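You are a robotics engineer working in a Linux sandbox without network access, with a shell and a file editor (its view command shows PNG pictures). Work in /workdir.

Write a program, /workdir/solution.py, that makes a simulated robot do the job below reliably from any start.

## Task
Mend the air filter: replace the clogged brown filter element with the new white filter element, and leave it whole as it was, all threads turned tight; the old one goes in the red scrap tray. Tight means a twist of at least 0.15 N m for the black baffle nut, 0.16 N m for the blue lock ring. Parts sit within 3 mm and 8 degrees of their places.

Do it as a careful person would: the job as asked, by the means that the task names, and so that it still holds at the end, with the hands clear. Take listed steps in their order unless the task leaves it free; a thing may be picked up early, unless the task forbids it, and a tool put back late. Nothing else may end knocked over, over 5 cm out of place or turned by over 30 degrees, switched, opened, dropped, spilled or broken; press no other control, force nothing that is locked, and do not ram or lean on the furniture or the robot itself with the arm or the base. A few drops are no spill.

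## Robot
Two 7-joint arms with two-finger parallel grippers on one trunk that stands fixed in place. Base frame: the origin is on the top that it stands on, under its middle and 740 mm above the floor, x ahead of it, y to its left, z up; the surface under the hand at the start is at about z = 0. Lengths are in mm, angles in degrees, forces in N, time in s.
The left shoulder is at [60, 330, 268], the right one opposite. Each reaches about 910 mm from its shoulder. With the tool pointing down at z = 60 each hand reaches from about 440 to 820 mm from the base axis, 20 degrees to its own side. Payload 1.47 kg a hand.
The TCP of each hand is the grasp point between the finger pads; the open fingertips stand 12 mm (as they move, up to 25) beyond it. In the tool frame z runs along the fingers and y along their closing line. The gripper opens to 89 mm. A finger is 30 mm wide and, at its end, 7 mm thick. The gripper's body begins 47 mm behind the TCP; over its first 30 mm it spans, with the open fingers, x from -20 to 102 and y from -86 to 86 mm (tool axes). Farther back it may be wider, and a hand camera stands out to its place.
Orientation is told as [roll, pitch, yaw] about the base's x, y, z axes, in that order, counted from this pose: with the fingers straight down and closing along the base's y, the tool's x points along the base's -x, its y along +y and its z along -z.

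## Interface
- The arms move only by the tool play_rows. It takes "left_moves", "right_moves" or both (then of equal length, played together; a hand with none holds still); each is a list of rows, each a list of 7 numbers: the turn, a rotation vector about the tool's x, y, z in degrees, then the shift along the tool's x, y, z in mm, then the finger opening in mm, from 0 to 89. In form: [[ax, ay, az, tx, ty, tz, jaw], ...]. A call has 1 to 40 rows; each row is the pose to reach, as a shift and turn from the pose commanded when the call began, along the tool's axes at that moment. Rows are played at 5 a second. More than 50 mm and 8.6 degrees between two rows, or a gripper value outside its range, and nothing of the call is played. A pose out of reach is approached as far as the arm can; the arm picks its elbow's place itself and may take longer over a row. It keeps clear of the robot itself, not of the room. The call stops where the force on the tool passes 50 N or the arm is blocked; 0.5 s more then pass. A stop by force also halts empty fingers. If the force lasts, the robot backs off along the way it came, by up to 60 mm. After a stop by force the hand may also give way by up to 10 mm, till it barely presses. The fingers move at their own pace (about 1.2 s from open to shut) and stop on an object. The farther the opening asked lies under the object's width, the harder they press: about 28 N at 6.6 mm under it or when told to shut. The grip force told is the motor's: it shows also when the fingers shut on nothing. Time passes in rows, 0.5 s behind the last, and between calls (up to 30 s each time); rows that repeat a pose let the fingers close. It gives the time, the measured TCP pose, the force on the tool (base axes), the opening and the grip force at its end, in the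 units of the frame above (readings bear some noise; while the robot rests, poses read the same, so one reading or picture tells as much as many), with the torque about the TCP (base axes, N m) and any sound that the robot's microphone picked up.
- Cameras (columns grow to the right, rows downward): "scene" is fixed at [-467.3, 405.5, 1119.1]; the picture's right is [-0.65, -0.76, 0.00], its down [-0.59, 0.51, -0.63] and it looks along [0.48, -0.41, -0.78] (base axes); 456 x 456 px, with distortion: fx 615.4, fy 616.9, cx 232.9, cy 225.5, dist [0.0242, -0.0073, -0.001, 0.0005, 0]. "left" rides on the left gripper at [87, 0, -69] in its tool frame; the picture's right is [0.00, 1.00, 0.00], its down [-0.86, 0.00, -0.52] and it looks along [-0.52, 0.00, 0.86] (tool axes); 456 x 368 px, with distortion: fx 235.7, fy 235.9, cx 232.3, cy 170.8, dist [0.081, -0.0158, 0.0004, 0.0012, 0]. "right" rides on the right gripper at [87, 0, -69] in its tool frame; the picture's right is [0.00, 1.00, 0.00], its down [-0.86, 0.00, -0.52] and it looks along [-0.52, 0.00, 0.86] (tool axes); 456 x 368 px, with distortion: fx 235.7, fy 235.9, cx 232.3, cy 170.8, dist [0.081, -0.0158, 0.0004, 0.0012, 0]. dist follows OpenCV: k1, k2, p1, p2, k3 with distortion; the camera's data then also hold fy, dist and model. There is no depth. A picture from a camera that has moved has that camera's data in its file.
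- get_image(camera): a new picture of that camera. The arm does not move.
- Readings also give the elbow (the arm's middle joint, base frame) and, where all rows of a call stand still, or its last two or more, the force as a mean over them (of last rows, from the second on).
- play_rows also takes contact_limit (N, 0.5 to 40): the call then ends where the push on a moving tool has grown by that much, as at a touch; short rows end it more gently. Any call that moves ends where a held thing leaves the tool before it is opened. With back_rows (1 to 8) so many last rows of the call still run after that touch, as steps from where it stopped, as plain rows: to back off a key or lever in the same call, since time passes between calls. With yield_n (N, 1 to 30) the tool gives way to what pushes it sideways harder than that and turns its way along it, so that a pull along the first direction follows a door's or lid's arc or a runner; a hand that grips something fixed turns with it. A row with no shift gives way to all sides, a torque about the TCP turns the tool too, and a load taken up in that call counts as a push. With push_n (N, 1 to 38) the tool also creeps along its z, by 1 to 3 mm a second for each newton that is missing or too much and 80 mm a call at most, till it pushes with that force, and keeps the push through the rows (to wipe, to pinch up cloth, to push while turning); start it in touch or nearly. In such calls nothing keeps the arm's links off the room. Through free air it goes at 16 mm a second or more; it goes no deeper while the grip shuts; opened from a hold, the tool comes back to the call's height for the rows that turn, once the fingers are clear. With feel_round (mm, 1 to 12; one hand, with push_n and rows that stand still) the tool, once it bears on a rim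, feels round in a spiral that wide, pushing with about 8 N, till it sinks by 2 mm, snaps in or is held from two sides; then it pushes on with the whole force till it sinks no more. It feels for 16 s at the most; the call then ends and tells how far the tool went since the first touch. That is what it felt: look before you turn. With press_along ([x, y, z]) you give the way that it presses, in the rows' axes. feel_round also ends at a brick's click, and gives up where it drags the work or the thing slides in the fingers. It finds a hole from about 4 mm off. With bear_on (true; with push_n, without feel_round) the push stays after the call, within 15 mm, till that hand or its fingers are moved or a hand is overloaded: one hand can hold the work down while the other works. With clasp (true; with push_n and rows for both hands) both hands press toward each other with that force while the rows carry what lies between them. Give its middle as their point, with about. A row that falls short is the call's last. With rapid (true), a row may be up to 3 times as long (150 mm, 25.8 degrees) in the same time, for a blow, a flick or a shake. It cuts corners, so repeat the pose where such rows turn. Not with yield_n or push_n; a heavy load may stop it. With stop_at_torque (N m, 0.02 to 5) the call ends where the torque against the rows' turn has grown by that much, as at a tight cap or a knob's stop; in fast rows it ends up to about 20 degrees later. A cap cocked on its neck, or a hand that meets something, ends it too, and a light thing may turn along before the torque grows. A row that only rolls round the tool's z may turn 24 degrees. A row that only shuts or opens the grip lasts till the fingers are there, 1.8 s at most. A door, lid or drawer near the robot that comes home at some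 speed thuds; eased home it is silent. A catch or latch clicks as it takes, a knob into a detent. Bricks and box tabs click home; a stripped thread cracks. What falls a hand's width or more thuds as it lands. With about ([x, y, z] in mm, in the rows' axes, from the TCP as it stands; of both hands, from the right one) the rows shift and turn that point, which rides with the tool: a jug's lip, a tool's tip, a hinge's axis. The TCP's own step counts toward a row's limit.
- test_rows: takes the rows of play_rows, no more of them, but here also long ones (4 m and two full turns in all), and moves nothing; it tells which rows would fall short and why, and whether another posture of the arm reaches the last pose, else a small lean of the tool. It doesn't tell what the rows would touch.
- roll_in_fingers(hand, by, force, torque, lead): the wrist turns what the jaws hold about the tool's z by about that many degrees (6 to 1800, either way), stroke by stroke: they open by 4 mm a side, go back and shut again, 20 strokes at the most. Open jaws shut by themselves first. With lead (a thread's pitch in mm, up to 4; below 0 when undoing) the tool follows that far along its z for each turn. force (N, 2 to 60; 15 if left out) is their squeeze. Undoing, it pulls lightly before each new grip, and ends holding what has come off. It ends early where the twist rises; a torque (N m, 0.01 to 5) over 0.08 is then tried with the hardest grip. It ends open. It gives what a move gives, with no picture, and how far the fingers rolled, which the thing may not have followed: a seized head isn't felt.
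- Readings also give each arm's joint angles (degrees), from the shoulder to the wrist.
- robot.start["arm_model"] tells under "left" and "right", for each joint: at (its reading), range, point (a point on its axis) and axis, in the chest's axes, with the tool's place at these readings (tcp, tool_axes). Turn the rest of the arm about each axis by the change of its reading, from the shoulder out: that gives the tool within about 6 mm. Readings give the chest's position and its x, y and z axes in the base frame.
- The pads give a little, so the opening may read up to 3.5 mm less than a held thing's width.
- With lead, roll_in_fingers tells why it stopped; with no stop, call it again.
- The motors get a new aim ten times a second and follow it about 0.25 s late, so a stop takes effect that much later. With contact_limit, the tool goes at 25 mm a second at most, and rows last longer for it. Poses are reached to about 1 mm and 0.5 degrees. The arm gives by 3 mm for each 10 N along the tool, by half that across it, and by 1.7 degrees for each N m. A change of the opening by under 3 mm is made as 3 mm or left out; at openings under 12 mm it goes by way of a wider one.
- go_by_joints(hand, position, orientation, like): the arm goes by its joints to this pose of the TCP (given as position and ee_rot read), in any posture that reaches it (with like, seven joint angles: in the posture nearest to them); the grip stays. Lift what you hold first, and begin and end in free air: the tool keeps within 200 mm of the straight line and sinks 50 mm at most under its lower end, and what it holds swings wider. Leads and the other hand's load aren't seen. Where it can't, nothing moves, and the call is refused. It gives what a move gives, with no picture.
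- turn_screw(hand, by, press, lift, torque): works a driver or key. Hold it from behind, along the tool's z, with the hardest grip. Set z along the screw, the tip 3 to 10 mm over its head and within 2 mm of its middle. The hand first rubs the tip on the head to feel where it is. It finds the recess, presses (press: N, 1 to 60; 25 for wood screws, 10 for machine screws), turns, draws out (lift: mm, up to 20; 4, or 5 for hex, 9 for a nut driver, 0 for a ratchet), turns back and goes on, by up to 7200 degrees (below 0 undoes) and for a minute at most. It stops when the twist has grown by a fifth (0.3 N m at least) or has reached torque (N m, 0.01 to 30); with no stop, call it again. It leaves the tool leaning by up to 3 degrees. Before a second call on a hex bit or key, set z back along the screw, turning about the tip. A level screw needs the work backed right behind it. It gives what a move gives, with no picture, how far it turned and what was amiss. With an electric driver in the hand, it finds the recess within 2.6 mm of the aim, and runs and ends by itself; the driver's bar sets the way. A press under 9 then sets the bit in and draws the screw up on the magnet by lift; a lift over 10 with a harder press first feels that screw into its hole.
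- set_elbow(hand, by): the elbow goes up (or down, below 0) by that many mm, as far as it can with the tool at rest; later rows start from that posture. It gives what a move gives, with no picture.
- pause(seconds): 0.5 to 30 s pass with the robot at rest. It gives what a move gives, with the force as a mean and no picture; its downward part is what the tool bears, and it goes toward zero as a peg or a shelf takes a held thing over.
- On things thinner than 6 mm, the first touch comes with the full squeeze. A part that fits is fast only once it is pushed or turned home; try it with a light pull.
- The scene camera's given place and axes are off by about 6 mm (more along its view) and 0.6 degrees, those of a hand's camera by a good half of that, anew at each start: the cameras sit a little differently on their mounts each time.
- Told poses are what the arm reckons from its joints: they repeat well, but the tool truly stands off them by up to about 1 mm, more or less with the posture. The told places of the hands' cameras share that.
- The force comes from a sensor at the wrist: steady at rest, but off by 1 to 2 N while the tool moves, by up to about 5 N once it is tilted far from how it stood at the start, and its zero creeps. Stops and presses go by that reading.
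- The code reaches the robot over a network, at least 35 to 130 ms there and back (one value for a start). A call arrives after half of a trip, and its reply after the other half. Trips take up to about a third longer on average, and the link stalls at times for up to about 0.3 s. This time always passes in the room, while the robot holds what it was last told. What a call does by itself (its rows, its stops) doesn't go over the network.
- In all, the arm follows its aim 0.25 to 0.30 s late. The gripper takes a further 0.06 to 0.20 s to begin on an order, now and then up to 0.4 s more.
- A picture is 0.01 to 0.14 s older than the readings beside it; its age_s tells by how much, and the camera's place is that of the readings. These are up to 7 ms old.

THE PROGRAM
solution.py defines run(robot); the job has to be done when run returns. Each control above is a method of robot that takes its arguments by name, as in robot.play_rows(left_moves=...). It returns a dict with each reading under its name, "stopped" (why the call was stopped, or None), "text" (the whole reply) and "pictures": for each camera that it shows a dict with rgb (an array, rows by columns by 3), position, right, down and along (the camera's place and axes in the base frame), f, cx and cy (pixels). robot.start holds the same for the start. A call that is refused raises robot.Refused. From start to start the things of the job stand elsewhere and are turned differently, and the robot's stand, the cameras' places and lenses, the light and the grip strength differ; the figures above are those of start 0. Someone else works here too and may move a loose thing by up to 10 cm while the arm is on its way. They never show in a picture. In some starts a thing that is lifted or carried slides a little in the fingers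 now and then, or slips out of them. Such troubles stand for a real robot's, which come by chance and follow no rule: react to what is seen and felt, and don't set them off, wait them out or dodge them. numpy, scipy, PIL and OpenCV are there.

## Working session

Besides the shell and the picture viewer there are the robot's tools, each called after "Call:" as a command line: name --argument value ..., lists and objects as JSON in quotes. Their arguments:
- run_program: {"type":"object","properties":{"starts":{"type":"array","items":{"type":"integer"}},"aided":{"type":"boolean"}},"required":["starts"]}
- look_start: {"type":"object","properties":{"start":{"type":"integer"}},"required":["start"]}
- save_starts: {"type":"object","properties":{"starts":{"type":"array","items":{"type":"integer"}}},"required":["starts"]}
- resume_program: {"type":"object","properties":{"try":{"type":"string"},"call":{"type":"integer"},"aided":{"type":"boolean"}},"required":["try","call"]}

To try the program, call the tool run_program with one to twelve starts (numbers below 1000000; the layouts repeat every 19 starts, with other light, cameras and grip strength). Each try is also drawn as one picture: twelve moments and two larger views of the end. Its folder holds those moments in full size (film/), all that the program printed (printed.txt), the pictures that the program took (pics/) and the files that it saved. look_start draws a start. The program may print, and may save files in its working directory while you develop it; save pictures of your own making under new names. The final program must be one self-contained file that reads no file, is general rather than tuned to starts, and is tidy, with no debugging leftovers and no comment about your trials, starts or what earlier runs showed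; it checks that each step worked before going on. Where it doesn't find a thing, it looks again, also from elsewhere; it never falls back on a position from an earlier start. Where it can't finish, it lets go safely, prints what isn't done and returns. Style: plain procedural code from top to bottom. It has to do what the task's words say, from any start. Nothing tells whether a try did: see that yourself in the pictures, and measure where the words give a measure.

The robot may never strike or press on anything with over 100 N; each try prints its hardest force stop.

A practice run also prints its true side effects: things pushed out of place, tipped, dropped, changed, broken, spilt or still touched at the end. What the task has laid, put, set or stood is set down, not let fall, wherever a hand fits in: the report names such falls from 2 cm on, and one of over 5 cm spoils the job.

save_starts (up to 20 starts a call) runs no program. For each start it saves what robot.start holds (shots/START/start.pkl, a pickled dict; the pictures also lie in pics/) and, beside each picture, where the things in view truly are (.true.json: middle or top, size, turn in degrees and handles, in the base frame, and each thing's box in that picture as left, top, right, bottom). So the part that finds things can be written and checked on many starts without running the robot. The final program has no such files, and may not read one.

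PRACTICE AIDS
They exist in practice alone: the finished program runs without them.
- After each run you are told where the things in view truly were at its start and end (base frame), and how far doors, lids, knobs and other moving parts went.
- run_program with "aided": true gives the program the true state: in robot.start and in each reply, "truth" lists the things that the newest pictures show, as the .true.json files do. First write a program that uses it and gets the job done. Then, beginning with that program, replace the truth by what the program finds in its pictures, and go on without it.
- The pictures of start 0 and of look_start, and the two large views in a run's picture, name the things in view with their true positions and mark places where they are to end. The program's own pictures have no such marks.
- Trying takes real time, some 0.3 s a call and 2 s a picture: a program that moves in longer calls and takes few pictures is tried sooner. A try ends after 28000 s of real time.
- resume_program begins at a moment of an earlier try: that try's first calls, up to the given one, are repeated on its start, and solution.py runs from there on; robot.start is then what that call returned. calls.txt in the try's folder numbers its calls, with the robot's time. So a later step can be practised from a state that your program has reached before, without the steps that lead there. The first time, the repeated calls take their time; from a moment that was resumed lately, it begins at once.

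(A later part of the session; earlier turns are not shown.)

```bash
cd /workdir && sed -n '900,1400p' dev/main.py; cat dev/shim.py; cat dev/ov.py
```

```text
    if feel(pose, 5, 8):
        raise Trouble(f"the fingers do not get down to the {thread.name}")


def grip_thread(thread):
    if not squeeze(thread.width):
        raise Trouble(f"the fingers did not get hold of the {thread.name}")


def unscrew(thread, done, turns):
    """Undoes a thread's part, stroke by stroke, from so many turns done to so many turns."""
    low, high = thread.yaws
    undone = 360 * done
    reach_for_thread(thread, low, undone)
    while True:
        stroke = min(high - low, 360 * turns - undone)
        grip_thread(thread)
        follow(thread_arc(thread, (low, low + stroke), (undone, undone + stroke)), contact_limit=30)
        undone += stroke
        set_jaw(thread.width + 11)
        if undone > 360 * turns - 1:
            break
        follow(thread_arc(thread, (job.pose[3], low - 0.01), (undone, undone)))
        track(0.3)
    move(raised(job.pose, filter_top() + 45 - job.pose[2]), 15)


def tighten(thread):
    """Turns the part home, till the twist has stopped two strokes in a row."""
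    low, high = thread.yaws
    undone, stops = 360 * thread.turns, 0
    reach_for_thread(thread, high, undone)
    while stops < 2:
        if undone < -900:
            raise Trouble(f"the {thread.name} does not get tight")
        grip_thread(thread)
        way = thread_arc(thread, (high, low), (undone, undone - high + low), 7.5 if undone > 200 else 3.0)
        stops = stops + 1 if follow(raised(way, -0.5), stop_at_torque=thread.torque) else 0
        undone -= high - job.pose[3]
        set_jaw(thread.width + 11)
        if stops < 2:
            follow(thread_arc(thread, (job.pose[3], high + 0.01), (undone, undone)))
            track(0.3)
    move(raised(job.pose, filter_top() + 45 - job.pose[2]), 15)
    look()
    if undone > 180:
        raise Trouble(f"the {thread.name} jams before it is home")


# ------------------------------------------------------------------------------------------------ the job

def begin(robot):
    vars(job).clear()
    vars(job).update(robot=robot, reply=robot.start, pose=np.zeros(5), jaw=89.0, held=None, mount=np.zeros(6),
                     axis=None, tray=None, room=np.full(MAP_POINTS.shape[:2], 500.0), ring_loose=False,
                     places={part.name: None for part in (GUARD, BOWL, NUT, OLD, NEW)}, last_known={}, seats={},
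                     failed_poses=[])
    adopt_measured_pose()


def run(robot):
    begin(robot)
    try:
        put_right_arm_away()
        survey()
        calibrate()
        unscrew(RING_THREAD, 0, RING_THREAD.turns + 0.12)
        job.ring_loose = True
        transfer(GUARD, set_aside)
        transfer(BOWL, set_aside)
        unscrew(NUT_THREAD, 0, NUT_THREAD.turns + 0.15)
        transfer(NUT, set_aside)
        transfer(OLD, put_in_tray)
        transfer(NEW, insert)
        transfer(NUT, insert)
        tighten(NUT_THREAD)
        transfer(BOWL, insert)
        transfer(GUARD, insert)
        tighten(RING_THREAD)
        move(raised(job.pose, 80))
        print("Done.")
    except (Trouble, robot.Refused) as trouble:
        print(f"Not done: {trouble}.")


# ==== development shim ====
import pickle as _pickle, traceback as _tb
_D = Record(n=0, calls=0, depth=0, truth=None, log=None, stack=[])
np.set_printoptions(precision=2, suppress=True, linewidth=220)
def _say(*a):
    print('  ' * len(_D.stack) + ' '.join(str(x) for x in a), file=_D.log, flush=True)
def _fmt(x):
    if isinstance(x, Record): return getattr(x, 'name', None) or (('view%d' % x.n) if hasattr(x, 'n') else '{' + ' '.join(k + '=' + _fmt(v) for k, v in vars(x).items()) + '}')
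    if callable(x): return x.__name__
    if isinstance(x, (tuple, list)): return '(' + ', '.join(_fmt(y) for y in x) + ')' if len(x) < 7 else '[..]'
    if isinstance(x, np.ndarray) and x.size > 8: return 'arr'
    if isinstance(x, float): return '%.2f' % x
    return str(x)
_NAMES = {'bowl guard with the lock ring': 'guard', 'filter bowl': 'clear', 'baffle nut': 'nut', 'clogged element': 'brown', 'new element': 'white'}
def _truth(key):
    for t in _D.truth or []:
        if key in t['name']: return [t.get('centre'), t.get('tilt'), t.get('foot_top_z')]
class _Proxy:
    def __init__(s, robot): s.r = robot; s.start = robot.start; s.Refused = robot.Refused
    def __getattr__(s, name):
        def call(**kw):
            r = getattr(s.r, name)(**kw); _D.calls += 1
            if name == 'get_image':
                _D.n += 1; _D.truth = r.get('truth')
                _pickle.dump({'pic': r['pictures']['left'], 'r': {k: v for k, v in job.reply.items() if k not in ('pictures', 'truth')}, 'truth': _D.truth, 'mount': job.mount, 'axis': job.axis,
                              'held': job.held and dict(vars(job.held), part=job.held.part.name), 'stack': list(_D.stack), 'ring_loose': getattr(job, 'ring_loose', None)}, open('%03d_%s.pkl' % (_D.n, _D.stack[-1].split()[0] if _D.stack else ''), 'wb'))
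                _say('#%d picture %d' % (_D.calls, _D.n))
            elif name == 'test_rows':
                if 'every row is in reach' not in r['text']: _say('#%d test:' % _D.calls, r['text'][:160].replace('\n', ' '))
            else:
                extra = ' / '.join(l for l in r['text'].split('\n') if not l.startswith(('left_', 'right_', 'time_s', 'chest', 'left joints', 'right joints', 'head pan')))
                rows = kw.get('left_moves') or []
                _say('#%d' % _D.calls, name[:4], len(rows), 't', r['time_s'], r['left_position'], r['left_ee_rot'], 'F', r['left_contact_force'], 'T', r['left_torque'], 'w', r['left_gripper_width'], r['left_grasp_force'], 'E', r['left_elbow'], extra[:150])
            return r
        return call
def _wrap(name):
    f = globals().get(name)
    if f is None: return
    def g(*a, **k):
        _say('>', name, *[_fmt(x) for x in a]); _D.stack.append(name + ' ' + ' '.join(_fmt(x) for x in a if isinstance(x, Record) and hasattr(x, 'name')))
        try: r = f(*a, **k)
        except Trouble as e:
            _D.stack.pop(); _say('!', name, e); raise
        _D.stack.pop(); more = ''
        part = next((x for x in a if isinstance(x, Record) and hasattr(x, 'section')), job.held and job.held.part)
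        if name in ('spot_part', 'seen_slide', 'insert', 'put_in_tray', 'spot_lying', 'seen_height', 'fit_standing') and part: more = 'TRUTH %s' % _truth(_NAMES[part.name])
        if name == 'seen_slide': more += ' held %s %.1f foot %s' % (job.held.foot, job.held.pitch, held_foot())
        if name in ('spot_tray', 'put_in_tray'): more += ' TRAY %s' % _truth('tray')
        if name == 'tighten': more = 'TRUTH ring %s nut %s' % (_truth('ring'), _truth('nut'))
        if name == 'calibrate': more = 'axis %s mount %s TRUTH %s' % (job.axis, job.mount, _truth('ring'))
        if r is not None or more: _say('<', name, _fmt(part) if part else '', _fmt(r), more)
        return r
    g.__name__ = name; globals()[name] = g
for _n in ('survey calibrate unscrew tighten transfer pick_up hover_over grip_pose seen_slide find_again search spot_part spot_tray spot_lying free_spot set_aside put_in_tray insert lower_onto let_go travel stand_up seen_height locate fit_standing').split(): _wrap(_n)
_look = look
def look():
    v = _look(); v.n = _D.n; return v
_run = run
def run(robot):
    _D.log = open('log.txt', 'w'); _D.n = _D.calls = 0; _D.stack = []
    try: _run(_Proxy(robot))
    except Exception:
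        _say(_tb.format_exc()); print(_tb.format_exc()[-600:])
import sys,pickle,glob,numpy as np,cv2
sys.path.insert(0,'/workdir/dev')
from PIL import Image
import main
from main import *
np.set_printoptions(precision=2,suppress=True,linewidth=200)
job.ring_loose=False
def load(f,mount=None):
    d=pickle.load(open(sorted(glob.glob(f))[0],'rb')); v=mount_view(make_view(d['pic']),d.get('mount',np.zeros(6)) if mount is None else mount); v.raw=d['pic']['rgb']; v.truth=d['truth']; v.r=d['r']; v.d=d
    job.reply=d['r']; v.position,v.tool=read_pose(); return v
def tr(v,name):
    for t in v.truth or []:
        if name in t['name']: return t
def overlay(v,pts,sc=4,half=60,centre=None):
    px=project(v,pts); c=(px.mean(0) if centre is None else np.array(centre)).astype(int)
    im=Image.fromarray(v.raw).crop((c[0]-half,c[1]-half,c[0]+half,c[1]+half)).point(lambda x:int(255*(x/255)**0.7)).resize((2*half*sc,2*half*sc),Image.BICUBIC)
    a=np.array(im)
    for p in (px-c+half+.5)*sc-.5: cv2.circle(a,tuple(int(round(x)) for x in p),1,(255,0,0),-1)
    return a
def sheet(ims,cols,out='/tmp/m.png'):
    h=max(i.shape[0] for i in ims); w=max(i.shape[1] for i in ims); W=np.zeros((h*((len(ims)+cols-1)//cols),w*cols,3),np.uint8)
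    for k,i in enumerate(ims): W[k//cols*h:k//cols*h+i.shape[0],k%cols*w:k%cols*w+i.shape[1]]=i
    Image.fromarray(W).save(out)
PARTS={p.name:p for p in (GUARD,BOWL,NUT,OLD,NEW)}
KEY={GUARD.name:'guard',BOWL.name:'clear',NUT.name:'nut',OLD.name:'brown',NEW.name:'white'}
def held_of(v):
    h=v.d['held']; part=PARTS[h['part']]; foot=v.position+v.tool@h['foot']; axis=v.tool@tool_axes(0,h['pitch']).T@UP; job.ring_loose=v.d['ring_loose']
    return part,foot,axis
```

Call:
run_program --starts '[0,1,3,5]' --aided true

```text
start 0: the program ran to its end; ended at 980 s after 534 calls; force stops 0; side effects: none; picture: runs/028_start0/film.png
truly, at the start (base frame, mm): new white filter element middle [247.0, -98.0, 18.0], turned -4.0 degrees; clear filter bowl middle [140.0, -120.0, 95.0], turned -90.0 degrees; grey bowl guard middle [140.0, -120.0, 90.0], turned -90.0 degrees; black baffle nut middle [140.0, -120.0, 95.0], turned -90.0 degrees; blue lock ring middle [140.0, -120.0, 61.0], turned -90.0 degrees; scrap top [144.0, 73.0, 4.0], turned -132.0 degrees; leaflet middle [420.0, -219.0, 133.0], turned -89.0 degrees; red scrap tray middle [144.0, 73.0, 18.0], turned -132.0 degrees
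truly, at the end (base frame, mm): clear filter bowl middle [140.0, -120.0, 95.0], turned -89.0 degrees; grey bowl guard middle [140.0, -121.0, 90.0], turned -90.0 degrees; black baffle nut middle [140.0, -120.0, 95.0], turned 31.0 degrees; blue lock ring middle [140.0, -120.0, 61.0], turned -44.0 degrees; clogged brown filter element middle [144.0, 73.0, 22.0], turned -138.0 degrees; scrap top [144.0, 73.0, 4.0], turned -132.0 degrees; red scrap tray middle [144.0, 73.0, 18.0], turned -132.0 degrees; leaflet middle [420.0, -219.0, 133.0], turned -89.0 degrees
Done.

start 1: the program ran to its end; ended at 1025 s after 539 calls; force stops 0; side effects: none; picture: runs/028_start1/film.png
truly, at the start (base frame, mm): new white filter element middle [121.0, -110.0, 18.0], turned -116.0 degrees; clear filter bowl middle [190.0, -170.0, 95.0], turned -90.0 degrees; grey bowl guard middle [190.0, -170.0, 90.0], turned -90.0 degrees; black baffle nut middle [190.0, -170.0, 95.0], turned -90.0 degrees; blue lock ring middle [190.0, -170.0, 61.0], turned -90.0 degrees; scrap top [305.0, 233.0, 4.0], turned -92.0 degrees; leaflet middle [429.0, -246.0, 133.0], turned -75.0 degrees
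truly, at the end (base frame, mm): clear filter bowl middle [190.0, -170.0, 95.0], turned -90.0 degrees; grey bowl guard middle [189.0, -171.0, 90.0], turned -90.0 degrees; black baffle nut middle [190.0, -170.0, 95.0], turned 23.0 degrees; blue lock ring middle [190.0, -170.0, 61.0], turned -44.0 degrees; clogged brown filter element middle [305.0, 234.0, 22.0], turned -90.0 degrees; scrap top [305.0, 233.0, 4.0], turned -92.0 degrees; leaflet middle [429.0, -246.0, 133.0], turned -75.0 degrees
Done.

start 3: the program ran to its end; ended at 1028 s after 551 calls; force stops 0; side effects: none; picture: runs/028_start3/film.png
truly, at the start (base frame, mm): new white filter element middle [117.0, -51.0, 18.0], turned -118.0 degrees; clear filter bowl middle [190.0, -170.0, 95.0], turned -90.0 degrees; grey bowl guard middle [190.0, -170.0, 90.0], turned -90.0 degrees; black baffle nut middle [190.0, -170.0, 95.0], turned -90.0 degrees; blue lock ring middle [190.0, -170.0, 61.0], turned -90.0 degrees; clogged brown filter element middle [190.0, -170.0, 70.0], turned -90.0 degrees; scrap top [279.0, 116.0, 4.0], turned 158.0 degrees; leaflet middle [474.0, -180.0, 133.0], turned -89.0 degrees; red scrap tray middle [279.0, 116.0, 18.0], turned 158.0 degrees
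truly, at the end (base frame, mm): clear filter bowl middle [189.0, -170.0, 95.0], turned -90.0 degrees; grey bowl guard middle [190.0, -170.0, 90.0], turned -90.0 degrees; black baffle nut middle [190.0, -170.0, 95.0], turned 80.0 degrees; blue lock ring middle [190.0, -170.0, 61.0], turned -48.0 degrees; leaflet middle [474.0, -180.0, 133.0], turned -89.0 degrees; red scrap tray middle [279.0, 116.0, 18.0], turned 158.0 degrees
Done.

start 5: the program ran to its end; ended at 961 s after 508 calls; force stops 0; side effects: none; picture: runs/028_start5/film.png
truly, at the start (base frame, mm): new white filter element middle [102.0, -40.0, 18.0], turned -137.0 degrees; clear filter bowl middle [140.0, -170.0, 95.0], turned -90.0 degrees; grey bowl guard middle [140.0, -170.0, 90.0], turned -90.0 degrees; black baffle nut middle [140.0, -170.0, 95.0], turned -90.0 degrees; blue lock ring middle [140.0, -170.0, 61.0], turned -90.0 degrees; clogged brown filter element middle [140.0, -170.0, 70.0], turned -90.0 degrees; scrap top [288.0, -123.0, 4.0], turned 88.0 degrees; leaflet middle [479.0, -188.0, 133.0], turned -95.0 degrees; red scrap tray middle [288.0, -123.0, 18.0], turned 88.0 degrees
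truly, at the end (base frame, mm): new white filter element middle [139.0, -170.0, 70.0], turned -63.0 degrees; clear filter bowl middle [140.0, -170.0, 95.0], turned -90.0 degrees; grey bowl guard middle [139.0, -170.0, 90.0], turned -89.0 degrees; black baffle nut middle [140.0, -170.0, 95.0], turned 28.0 degrees; blue lock ring middle [140.0, -170.0, 61.0], turned -42.0 degrees; clogged brown filter element middle [288.0, -122.0, 22.0], turned -90.0 degrees; scrap top [288.0, -123.0, 4.0], turned 88.0 degrees; red scrap tray middle [288.0, -123.0, 18.0], turned 88.0 degrees; leaflet middle [479.0, -188.0, 133.0], turned -95.0 degrees
Done.
```

```bash
cd /workdir && for s in 0 5; do echo == $s; grep -E '^ *(<|!)' runs/028_start$s/log.txt | cut -c1-220; done; cat dev/slides.py
```

```text
== 0
    < fit_standing bowl guard with the lock ring ([ 142.5  -119.89   61.  ], 0.68) TRUTH [[140.0, -120.0, 90.0], 0, [61.0, 119.0]]
    < fit_standing bowl guard with the lock ring (None, 0.23) TRUTH [[140.0, -120.0, 90.0], 0, [61.0, 119.0]]
    < fit_standing bowl guard with the lock ring (None, 0.39) TRUTH [[140.0, -120.0, 90.0], 0, [61.0, 119.0]]
  < spot_part bowl guard with the lock ring [ 142.5  -119.89   61.  ] TRUTH [[140.0, -120.0, 90.0], 0, [61.0, 119.0]]
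    < fit_standing new element ([245.83 -97.43   0.  ], 0.88) TRUTH [[247.0, -98.0, 18.0], 0, [0.0, 36.0]]
    < fit_standing new element (None, 0.20) TRUTH [[247.0, -98.0, 18.0], 0, [0.0, 36.0]]
    < fit_standing new element (None, 0.17) TRUTH [[247.0, -98.0, 18.0], 0, [0.0, 36.0]]
    < fit_standing new element (None, 0.35) TRUTH [[247.0, -98.0, 18.0], 0, [0.0, 36.0]]
    < fit_standing new element (None, 0.28) TRUTH [[247.0, -98.0, 18.0], 0, [0.0, 36.0]]
    < fit_standing new element (None, 0.36) TRUTH [[247.0, -98.0, 18.0], 0, [0.0, 36.0]]
  < spot_part new element [245.83 -97.43   0.  ] TRUTH [[247.0, -98.0, 18.0], 0, [0.0, 36.0]]
  < spot_tray  [148.75  65.9    4.  ]  TRAY [[144.0, 73.0, 18.0], 0, [0.0, 35.0]]
< calibrate  None axis [ 139.67 -119.7     0.  ] mount [-1.86 -0.14 -8.81 -0.2   0.18  0.1 ] TRUTH [[140.0, -120.0, 61.0], 0, [53.0, 69.0]]
      < grip_pose bowl guard with the lock ring [ 139.67 -119.7   112.    225.      0.  ] 
    < hover_over bowl guard with the lock ring [ 139.67 -119.7   112.    225.      0.  ] 
    < seen_slide bowl guard with the lock ring 0.34 TRUTH [[140.0, -120.0, 90.0], 0, [61.0, 119.0]] held [-0.18 -0.   51.  ] 0.0 foot [ 140.   -120.03   61.  ]
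    < free_spot bowl guard with the lock ring ([305.  80.   0.], 225.00) 
      < seen_slide bowl guard with the lock ring 0.16 TRUTH [[305.0, 80.0, 49.0], 0, [20.0, 78.0]] held [-0.18 -0.   51.  ] 0.0 foot [304.51  79.73  20.  ]
    < let_go  [305.57  80.07  -0.1 ] 
    < fit_standing bowl guard with the lock ring ([305.72  80.62   0.  ], 0.74) TRUTH [[306.0, 80.0, 29.0], 0, [0.0, 58.0]]
      < grip_pose filter bowl [ 139.67 -119.7   115.    225.      0.  ] 
    < hover_over filter bowl [ 139.67 -119.7   115.    225.      0.  ] 
    < seen_slide filter bowl -0.01 TRUTH [[140.0, -120.0, 95.0], 0, [52.0, 138.0]] held [-0.35  0.   62.7 ] 0.0 foot [ 139.56 -119.59   52.  ]
    < free_spot filter bowl ([245. 185.   0.], 225.00) 
      < seen_slide filter bowl -0.01 TRUTH [[245.0, 185.0, 63.0], 0, [20.0, 106.0]] held [-0.35  0.   62.7 ] 0.0 foot [244.61 185.51  20.  ]
    < let_go  [245.32 184.72   0.1 ] 
    < fit_standing filter bowl ([244.89 184.92   0.  ], 0.70) TRUTH [[245.0, 185.0, 43.0], 0, [0.0, 86.0]]
      < grip_pose baffle nut [ 139.67 -119.7   121.7   225.      0.  ] 
    < hover_over baffle nut [ 139.67 -119.7   121.7   225.      0.  ] 
    < seen_slide baffle nut -0.41 TRUTH [[140.0, -120.0, 101.0], 0, [94.0, 109.0]] held [-0.17  0.   27.  ] 0.0 foot [ 139.65 -119.68   94.2 ]
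    < free_spot baffle nut ([395. 110.   0.], 225.00) 
      < seen_slide baffle nut 0.03 TRUTH [[395.0, 110.0, 27.0], 0, [20.0, 34.0]] held [-0.17  0.   27.  ] 0.0 foot [394.65 109.45  19.7 ]
    < let_go  [395.35 110.05  -0.1 ] 
    < fit_standing baffle nut ([394.91 110.22   0.  ], 0.81) TRUTH [[395.0, 110.0, 7.0], 0, [0.0, 15.0]]
      < grip_pose clogged element [ 139.67 -119.7    96.    225.      0.  ] 
    < hover_over clogged element [ 139.67 -119.7    96.    225.      0.  ] 
    < seen_slide clogged element -0.08 TRUTH [[140.0, -120.0, 70.0], 0, [52.0, 88.0]] held [ 0.34 -0.   44.1 ] 0.0 foot [ 139.75 -119.78   52.  ]
      < spot_tray clogged element [144.03  73.71   4.  ]  TRAY [[144.0, 73.0, 18.0], 0, [0.0, 35.0]]
    < search clogged element [144.03  73.71   4.  ] 
      < seen_slide clogged element -0.02 TRUTH [[144.0, 73.0, 42.0], 0, [24.0, 60.0]] held [ 0.34 -0.   44.1 ] 0.0 foot [144.05  73.27  23.8 ]
    < let_go  [143.95  73.67   3.9 ] 
  < put_in_tray clogged element None TRUTH [[144.0, 73.0, 22.0], 0, [4.0, 40.0]] TRAY [[144.0, 73.0, 18.0], 0, [0.0, 35.0]]
      < grip_pose new element [245.83 -97.43  44.   240.     0.  ] 
      < fit_standing new element ([246.31 -96.86   0.  ], 0.61) TRUTH [[247.0, -98.0, 18.0], 0, [0.0, 36.0]]
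    < hover_over new element [246.31 -96.86  44.   240.     0.  ] 
    < seen_slide new element -0.11 TRUTH [[246.0, -97.0, 18.0], 0, [0.0, 36.0]] held [ 0.43  0.   43.9 ] 0.0 foot [246.31 -96.86   0.  ]
    < seen_slide new element 1.14 TRUTH [[139.0, -120.0, 131.0], 0, [113.0, 149.0]] held [ 0.43  0.   43.9 ] 0.0 foot [ 139.4  -119.69  112.8 ]
    < seen_slide new element -0.96 TRUTH [[140.0, -120.0, 70.0], 0, [52.0, 88.0]] held [ 0.43  0.   45.04] 0.0 foot [ 140.1  -120.09   50.96]
    < let_go  [ 140.1  -120.09   51.92] 
    < seen_height new element 53.25 TRUTH [[140.0, -120.0, 70.0], 0, [52.0, 88.0]]
  < insert new element None TRUTH [[140.0, -120.0, 70.0], 0, [52.0, 88.0]]
      < grip_pose baffle nut [394.91 110.22  27.5  225.     0.  ] 
      < fit_standing baffle nut ([394.58 110.33   0.  ], 0.81) TRUTH [[395.0, 110.0, 7.0], 0, [0.0, 15.0]]
    < hover_over baffle nut [394.58 110.33  27.5  225.     0.  ] 
    < seen_slide baffle nut -0.31 TRUTH [[395.0, 111.0, 7.0], 0, [0.0, 15.0]] held [ 0.19 -0.   28.  ] 0.0 foot [394.67 110.24  -0.  ]
    < seen_slide baffle nut 0.02 TRUTH [[140.0, -120.0, 120.0], 0, [113.0, 128.0]] held [ 0.19 -0.   28.  ] 0.0 foot [ 139.84 -120.13  113.1 ]
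    < seen_slide baffle nut -0.13 TRUTH [[140.0, -120.0, 101.0], 0, [94.0, 108.0]] held [ 0.19 -0.   28.  ] 0.0 foot [ 139.87 -120.31   94.  ]
    < let_go  [ 139.87 -120.31   94.  ] 
    < seen_height baffle nut 94.64 TRUTH [[140.0, -120.0, 101.0], 0, [94.0, 108.0]]
  < insert baffle nut None TRUTH [[140.0, -120.0, 101.0], 0, [94.0, 108.0]]
< tighten  None TRUTH ring [[306.0, 80.0, 8.0], 0, [0.0, 16.0]] nut [[140.0, -120.0, 95.0], 0, [88.0, 102.0]]
      < grip_pose filter bowl [244.89 184.92  63.   225.     0.  ] 
      < fit_standing filter bowl ([244.98 184.96   0.  ], 0.71) TRUTH [[245.0, 185.0, 43.0], 0, [0.0, 86.0]]
    < hover_over filter bowl [244.98 184.96  63.   225.     0.  ] 
    < seen_slide filter bowl 0.06 TRUTH [[245.0, 185.0, 43.0], 0, [0.0, 86.0]] held [ 0.14 -0.   63.1 ] 0.0 foot [245.25 184.69   0.  ]
    < seen_slide filter bowl -0.16 TRUTH [[140.0, -120.0, 160.0], 0, [117.0, 203.0]] held [ 0.14 -0.   63.1 ] 0.0 foot [ 139.9  -119.45  117.  ]
    < seen_slide filter bowl 0.43 TRUTH [[140.0, -120.0, 95.0], 0, [52.0, 138.0]] held [ 0.14 -0.   63.1 ] 0.0 foot [ 139.6  -120.45   52.3 ]
    < let_go  [ 139.6  -120.45   52.3 ] 
    < seen_height filter bowl 53.43 TRUTH [[140.0, -120.0, 95.0], 0, [52.0, 138.0]]
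  < insert filter bowl None TRUTH [[140.0, -120.0, 95.0], 0, [52.0, 138.0]]
      < grip_pose bowl guard with the lock ring [305.72  80.62  51.   225.     0.  ] 
      < fit_standing bowl guard with the lock ring ([306.02  80.42   0.  ], 0.74) TRUTH [[306.0, 80.0, 29.0], 0, [0.0, 58.0]]
    < hover_over bowl guard with the lock ring [306.02  80.42  51.   225.     0.  ] 
    < seen_slide bowl guard with the lock ring -0.11 TRUTH [[306.0, 80.0, 29.0], 0, [0.0, 58.0]] held [-0.27  0.   50.  ] 0.0 foot [305.93  80.51  -0.  ]
    < seen_slide bowl guard with the lock ring 0.02 TRUTH [[140.0, -120.0, 189.0], 0, [160.0, 219.0]] held [-0.27  0.   50.  ] 0.0 foot [ 139.71 -119.87  160.4 ]
    < seen_slide bowl guard with the lock ring 0.50 TRUTH [[140.0, -121.0, 90.0], 0, [61.0, 119.0]] held [-0.27  0.   50.  ] 0.0 foot [ 140.41 -120.67   61.  ]
    < let_go  [ 140.41 -120.67   61.  ] 
    < seen_height bowl guard with the lock ring 60.39 TRUTH [[140.0, -121.0, 90.0], 0, [61.0, 119.0]]
  < insert bowl guard with the lock ring None TRUTH [[140.0, -121.0, 90.0], 0, [61.0, 119.0]]
< tighten  None TRUTH ring [[140.0, -120.0, 61.0], 0, [53.0, 69.0]] nut [[140.0, -120.0, 95.0], 0, [88.0, 102.0]]
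== 5
    < fit_standing bowl guard with the lock ring ([ 139.34 -172.39   61.  ], 0.75) TRUTH [[140.0, -170.0, 90.0], 0, [61.0, 119.0]]
    < fit_standing bowl guard with the lock ring (None, 0.22) TRUTH [[140.0, -170.0, 90.0], 0, [61.0, 119.0]]
    < fit_standing bowl guard with the lock ring (None, 0.41) TRUTH [[140.0, -170.0, 90.0], 0, [61.0, 119.0]]
    < fit_standing bowl guard with the lock ring (None, 0.08) TRUTH [[140.0, -170.0, 90.0], 0, [61.0, 119.0]]
    < fit_standing bowl guard with the lock ring (None, 0.41) TRUTH [[140.0, -170.0, 90.0], 0, [61.0, 119.0]]
  < spot_part bowl guard with the lock ring [ 139.34 -172.39   61.  ] TRUTH [[140.0, -170.0, 90.0], 0, [61.0, 119.0]]
    < fit_standing new element ([ 99.94 -42.     0.  ], 0.73) TRUTH [[102.0, -40.0, 18.0], 0, [0.0, 36.0]]
    < fit_standing new element (None, 0.15) TRUTH [[102.0, -40.0, 18.0], 0, [0.0, 36.0]]
    < fit_standing new element (None, 0.37) TRUTH [[102.0, -40.0, 18.0], 0, [0.0, 36.0]]
    < fit_standing new element (None, 0.38) TRUTH [[102.0, -40.0, 18.0], 0, [0.0, 36.0]]
    < fit_standing new element (None, 0.34) TRUTH [[102.0, -40.0, 18.0], 0, [0.0, 36.0]]
    < fit_standing new element (None, 0.33) TRUTH [[102.0, -40.0, 18.0], 0, [0.0, 36.0]]
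  < spot_part new element [ 99.94 -42.     0.  ] TRUTH [[102.0, -40.0, 18.0], 0, [0.0, 36.0]]
  < spot_tray  [ 287.8  -125.22    4.  ]  TRAY [[288.0, -123.0, 18.0], 0, [0.0, 35.0]]
< calibrate  None axis [ 139.6  -169.65    0.  ] mount [ 0.57 -0.93  3.94 -0.2   0.33  0.04] TRUTH [[140.0, -170.0, 61.0], 0, [53.0, 69.0]]
      < grip_pose bowl guard with the lock ring [ 139.6  -169.65  112.    225.      0.  ] 
    < hover_over bowl guard with the lock ring [ 139.6  -169.65  112.    225.      0.  ] 
    < seen_slide bowl guard with the lock ring -0.18 TRUTH [[140.0, -170.0, 90.0], 0, [61.0, 119.0]] held [ 0.04  0.   50.5 ] 0.0 foot [ 139.56 -169.61   61.  ]
    < free_spot bowl guard with the lock ring ([215.  20.   0.], 225.00) 
      < seen_slide bowl guard with the lock ring 0.08 TRUTH [[214.0, 19.0, 49.0], 1, [20.0, 78.0]] held [ 0.04  0.   50.5 ] 0.0 foot [214.36  19.54  20.  ]
    < let_go  [215.16  20.16   0.  ] 
    < fit_standing bowl guard with the lock ring ([215.31  20.61   0.  ], 0.77) TRUTH [[215.0, 20.0, 29.0], 0, [0.0, 58.0]]
      < grip_pose filter bowl [ 139.6  -169.65  115.    225.      0.  ] 
    < hover_over filter bowl [ 139.6  -169.65  115.    225.      0.  ] 
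    < seen_slide filter bowl -0.29 TRUTH [[139.0, -169.0, 95.0], 0, [52.0, 138.0]] held [ 0.25  0.   63.1 ] 0.0 foot [ 139.47 -169.53   52.  ]
    < free_spot filter bowl ([320.  20.   0.], 225.00) 
      < seen_slide filter bowl -0.23 TRUTH [[320.0, 20.0, 63.0], 0, [19.0, 106.0]] held [ 0.25  0.   63.1 ] 0.0 foot [319.87  20.67  19.3 ]
    < let_go  [320.25  19.65   0.  ] 
    < fit_standing filter bowl ([319.78  20.17   0.  ], 0.65) TRUTH [[320.0, 20.0, 43.0], 0, [0.0, 86.0]]
      < grip_pose baffle nut [ 139.6  -169.65  121.7   225.      0.  ] 
    < hover_over baffle nut [ 139.6  -169.65  121.7   225.      0.  ] 
    < seen_slide baffle nut -0.37 TRUTH [[140.0, -170.0, 101.0], 0, [94.0, 108.0]] held [ 0.51 -0.   27.6 ] 0.0 foot [ 139.82 -169.88   94.2 ]
    < free_spot baffle nut ([245. 110.   0.], 225.00) 
      < seen_slide baffle nut -0.34 TRUTH [[245.0, 110.0, 27.0], 0, [20.0, 34.0]] held [ 0.51 -0.   27.6 ] 0.0 foot [245.13 109.76  19.4 ]
    < let_go  [245.13 110.16   0.1 ] 
    < fit_standing baffle nut ([244.64 110.45   0.  ], 0.77) TRUTH [[245.0, 110.0, 7.0], 0, [0.0, 15.0]]
      < grip_pose clogged element [ 139.6  -169.65   96.    225.      0.  ] 
    < hover_over clogged element [ 139.6  -169.65   96.    225.      0.  ] 
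    < seen_slide clogged element 0.25 TRUTH [[140.0, -170.0, 70.0], 0, [52.0, 88.0]] held [-0.45  0.   44.  ] 0.0 foot [ 139.58 -169.63   52.  ]
      < spot_tray clogged element [ 287.78 -122.18    4.  ]  TRAY [[288.0, -123.0, 18.0], 0, [0.0, 35.0]]
    < search clogged element [ 287.78 -122.18    4.  ] 
      < seen_slide clogged element -0.12 TRUTH [[288.0, -122.0, 42.0], 0, [24.0, 60.0]] held [-0.45  0.   44.  ] 0.0 foot [ 288.08 -122.13   24.3 ]
    < let_go  [ 288.28 -122.43    3.9 ] 
  < put_in_tray clogged element None TRUTH [[288.0, -122.0, 22.0], 0, [4.0, 40.0]] TRAY [[288.0, -123.0, 18.0], 0, [0.0, 35.0]]
      < grip_pose new element [102.63 -43.56  43.59 150.   -15.  ] 
      < fit_standing new element ([102.33 -40.24   0.  ], 0.70) TRUTH [[102.0, -40.0, 18.0], 0, [0.0, 36.0]]
    < hover_over new element [105.02 -41.79  43.59 150.   -15.  ] 
    < seen_slide new element -0.25 TRUTH [[102.0, -40.0, 18.0], 0, [0.0, 36.0]] held [ 8.28  0.   42.81] -15.0 foot [102.47 -40.     0.  ]
    < seen_slide new element 0.71 TRUTH [[140.0, -170.0, 131.0], 0, [113.0, 150.0]] held [ 8.28  0.   42.81] -15.0 foot [ 139.82 -169.78  113.4 ]
    < seen_slide new element 0.47 TRUTH [[139.0, -170.0, 70.0], 0, [52.0, 88.0]] held [ 8.28  0.   42.81] -15.0 foot [ 139.52 -169.37   52.  ]
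    < let_go  [ 139.52 -169.37   52.  ] 
    < seen_height new element 52.60 TRUTH [[139.0, -170.0, 70.0], 0, [52.0, 88.0]]
  < insert new element None TRUTH [[139.0, -170.0, 70.0], 0, [52.0, 88.0]]
      < grip_pose baffle nut [244.64 110.45  27.5  225.     0.  ] 
      < fit_standing baffle nut ([244.68 110.34   0.  ], 0.79) TRUTH [[245.0, 110.0, 7.0], 0, [0.0, 15.0]]
    < hover_over baffle nut [244.68 110.34  27.5  225.     0.  ] 
    < seen_slide baffle nut -0.54 TRUTH [[245.0, 110.0, 7.0], 0, [0.0, 15.0]] held [ 0.21 -0.   27.7 ] 0.0 foot [244.81 110.21   0.  ]
    < seen_slide baffle nut -0.34 TRUTH [[140.0, -170.0, 120.0], 0, [113.0, 127.0]] held [ 0.21 -0.   27.7 ] 0.0 foot [ 139.98 -169.69  112.9 ]
    < seen_slide baffle nut 0.18 TRUTH [[140.0, -170.0, 101.0], 0, [94.0, 108.0]] held [ 0.21 -0.   27.7 ] 0.0 foot [ 140.18 -170.29   94.5 ]
    < let_go  [ 140.18 -170.29   94.5 ] 
    < seen_height baffle nut 95.23 TRUTH [[140.0, -170.0, 101.0], 0, [94.0, 108.0]]
  < insert baffle nut None TRUTH [[140.0, -170.0, 101.0], 0, [94.0, 108.0]]
< tighten  None TRUTH ring [[216.0, 20.0, 8.0], 0, [0.0, 16.0]] nut [[140.0, -170.0, 95.0], 0, [88.0, 102.0]]
      < grip_pose filter bowl [319.78  20.17  63.   225.     0.  ] 
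      < fit_standing filter bowl ([320.07  20.27   0.  ], 0.65) TRUTH [[320.0, 20.0, 43.0], 0, [0.0, 86.0]]
    < hover_over filter bowl [320.07  20.27  63.   225.     0.  ] 
    < seen_slide filter bowl -0.59 TRUTH [[320.0, 20.0, 43.0], 0, [0.0, 86.0]] held [ 0.06 -0.   63.1 ] 0.0 foot [320.14  20.2   -0.  ]
    < seen_slide filter bowl 0.67 TRUTH [[139.0, -169.0, 160.0], 0, [117.0, 203.0]] held [ 0.06 -0.   63.1 ] 0.0 foot [ 139.52 -169.09  116.9 ]
    < seen_slide filter bowl 0.30 TRUTH [[140.0, -170.0, 95.0], 0, [52.0, 138.0]] held [ 0.06 -0.   63.1 ] 0.0 foot [ 139.61 -169.38   52.2 ]
    < let_go  [ 139.61 -169.38   52.2 ] 
    < seen_height filter bowl 54.14 TRUTH [[139.0, -170.0, 95.0], 0, [52.0, 138.0]]
  < insert filter bowl None TRUTH [[139.0, -170.0, 95.0], 0, [52.0, 138.0]]
      < grip_pose bowl guard with the lock ring [215.31  20.61  51.   225.     0.  ] 
      < fit_standing bowl guard with the lock ring ([215.09  20.29   0.  ], 0.77) TRUTH [[215.0, 20.0, 29.0], 0, [0.0, 58.0]]
    < hover_over bowl guard with the lock ring [215.09  20.29  51.   225.     0.  ] 
    < seen_slide bowl guard with the lock ring -0.08 TRUTH [[215.0, 20.0, 29.0], 0, [0.0, 58.0]] held [ 0.28 -0.   51.2 ] 0.0 foot [215.5   19.87   0.  ]
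    < seen_slide bowl guard with the lock ring -0.34 TRUTH [[140.0, -170.0, 190.0], 0, [161.0, 219.0]] held [ 0.28 -0.   51.2 ] 0.0 foot [ 139.96 -169.57  160.5 ]
    < seen_slide bowl guard with the lock ring -0.18 TRUTH [[139.0, -170.0, 90.0], 0, [61.0, 119.0]] held [ 0.28 -0.   51.2 ] 0.0 foot [ 139.86 -170.17   61.  ]
    < let_go  [ 139.86 -170.17   61.  ] 
    < seen_height bowl guard with the lock ring 61.13 TRUTH [[139.0, -170.0, 90.0], 0, [61.0, 119.0]]
  < insert bowl guard with the lock ring None TRUTH [[139.0, -170.0, 90.0], 0, [61.0, 119.0]]
< tighten  None TRUTH ring [[140.0, -170.0, 61.0], 0, [53.0, 69.0]] nut [[140.0, -170.0, 95.0], 0, [88.0, 102.0]]
import sys,re,glob,numpy as np
np.set_printoptions(precision=1,suppress=True,linewidth=200)
num=lambda s:np.array([float(x) for x in re.findall(r'-?\d+\.?\d*',s)])
for d in sorted(sum([glob.glob(f'/workdir/runs/{a}_start*') for a in sys.argv[1:]],[])):
    out=[]
    for l in open(d+'/log.txt'):
        m=re.search(r'< see_grip (.*?) \((.*)\) TRUTH (\[.*\]\]) held (.*) foot (\[.*\])',l)
        if m:
            t=num(m[3]); f=num(m[5]); fit=num(m[2]); h=num(m[4]); e=np.array([t[0],t[1],t[4]])-f
            if abs(e).max()>1.5 or t[3]>1: out.append(f'{m[1][:8]} true-held {e} tilt {t[3]:.0f} fit-held {fit[:3]-h[:3]} {fit[3]:.0f}')
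        if '< spot_part' in l and 'None TRUTH [[' in l: out.append('miss '+l.split('spot_part')[1].strip()[:70])
        if 'left the tool' in l: out.append(l.strip()[:75])
    g=[num(l.split(' w ')[1])[1] for l in open(d+'/log.txt') if ' w 44.' in l or ' w 38.' in l]
    print(d.split('/')[-1],'grip',max(g+[0])); [print('    ',o) for o in out[:9]]
```

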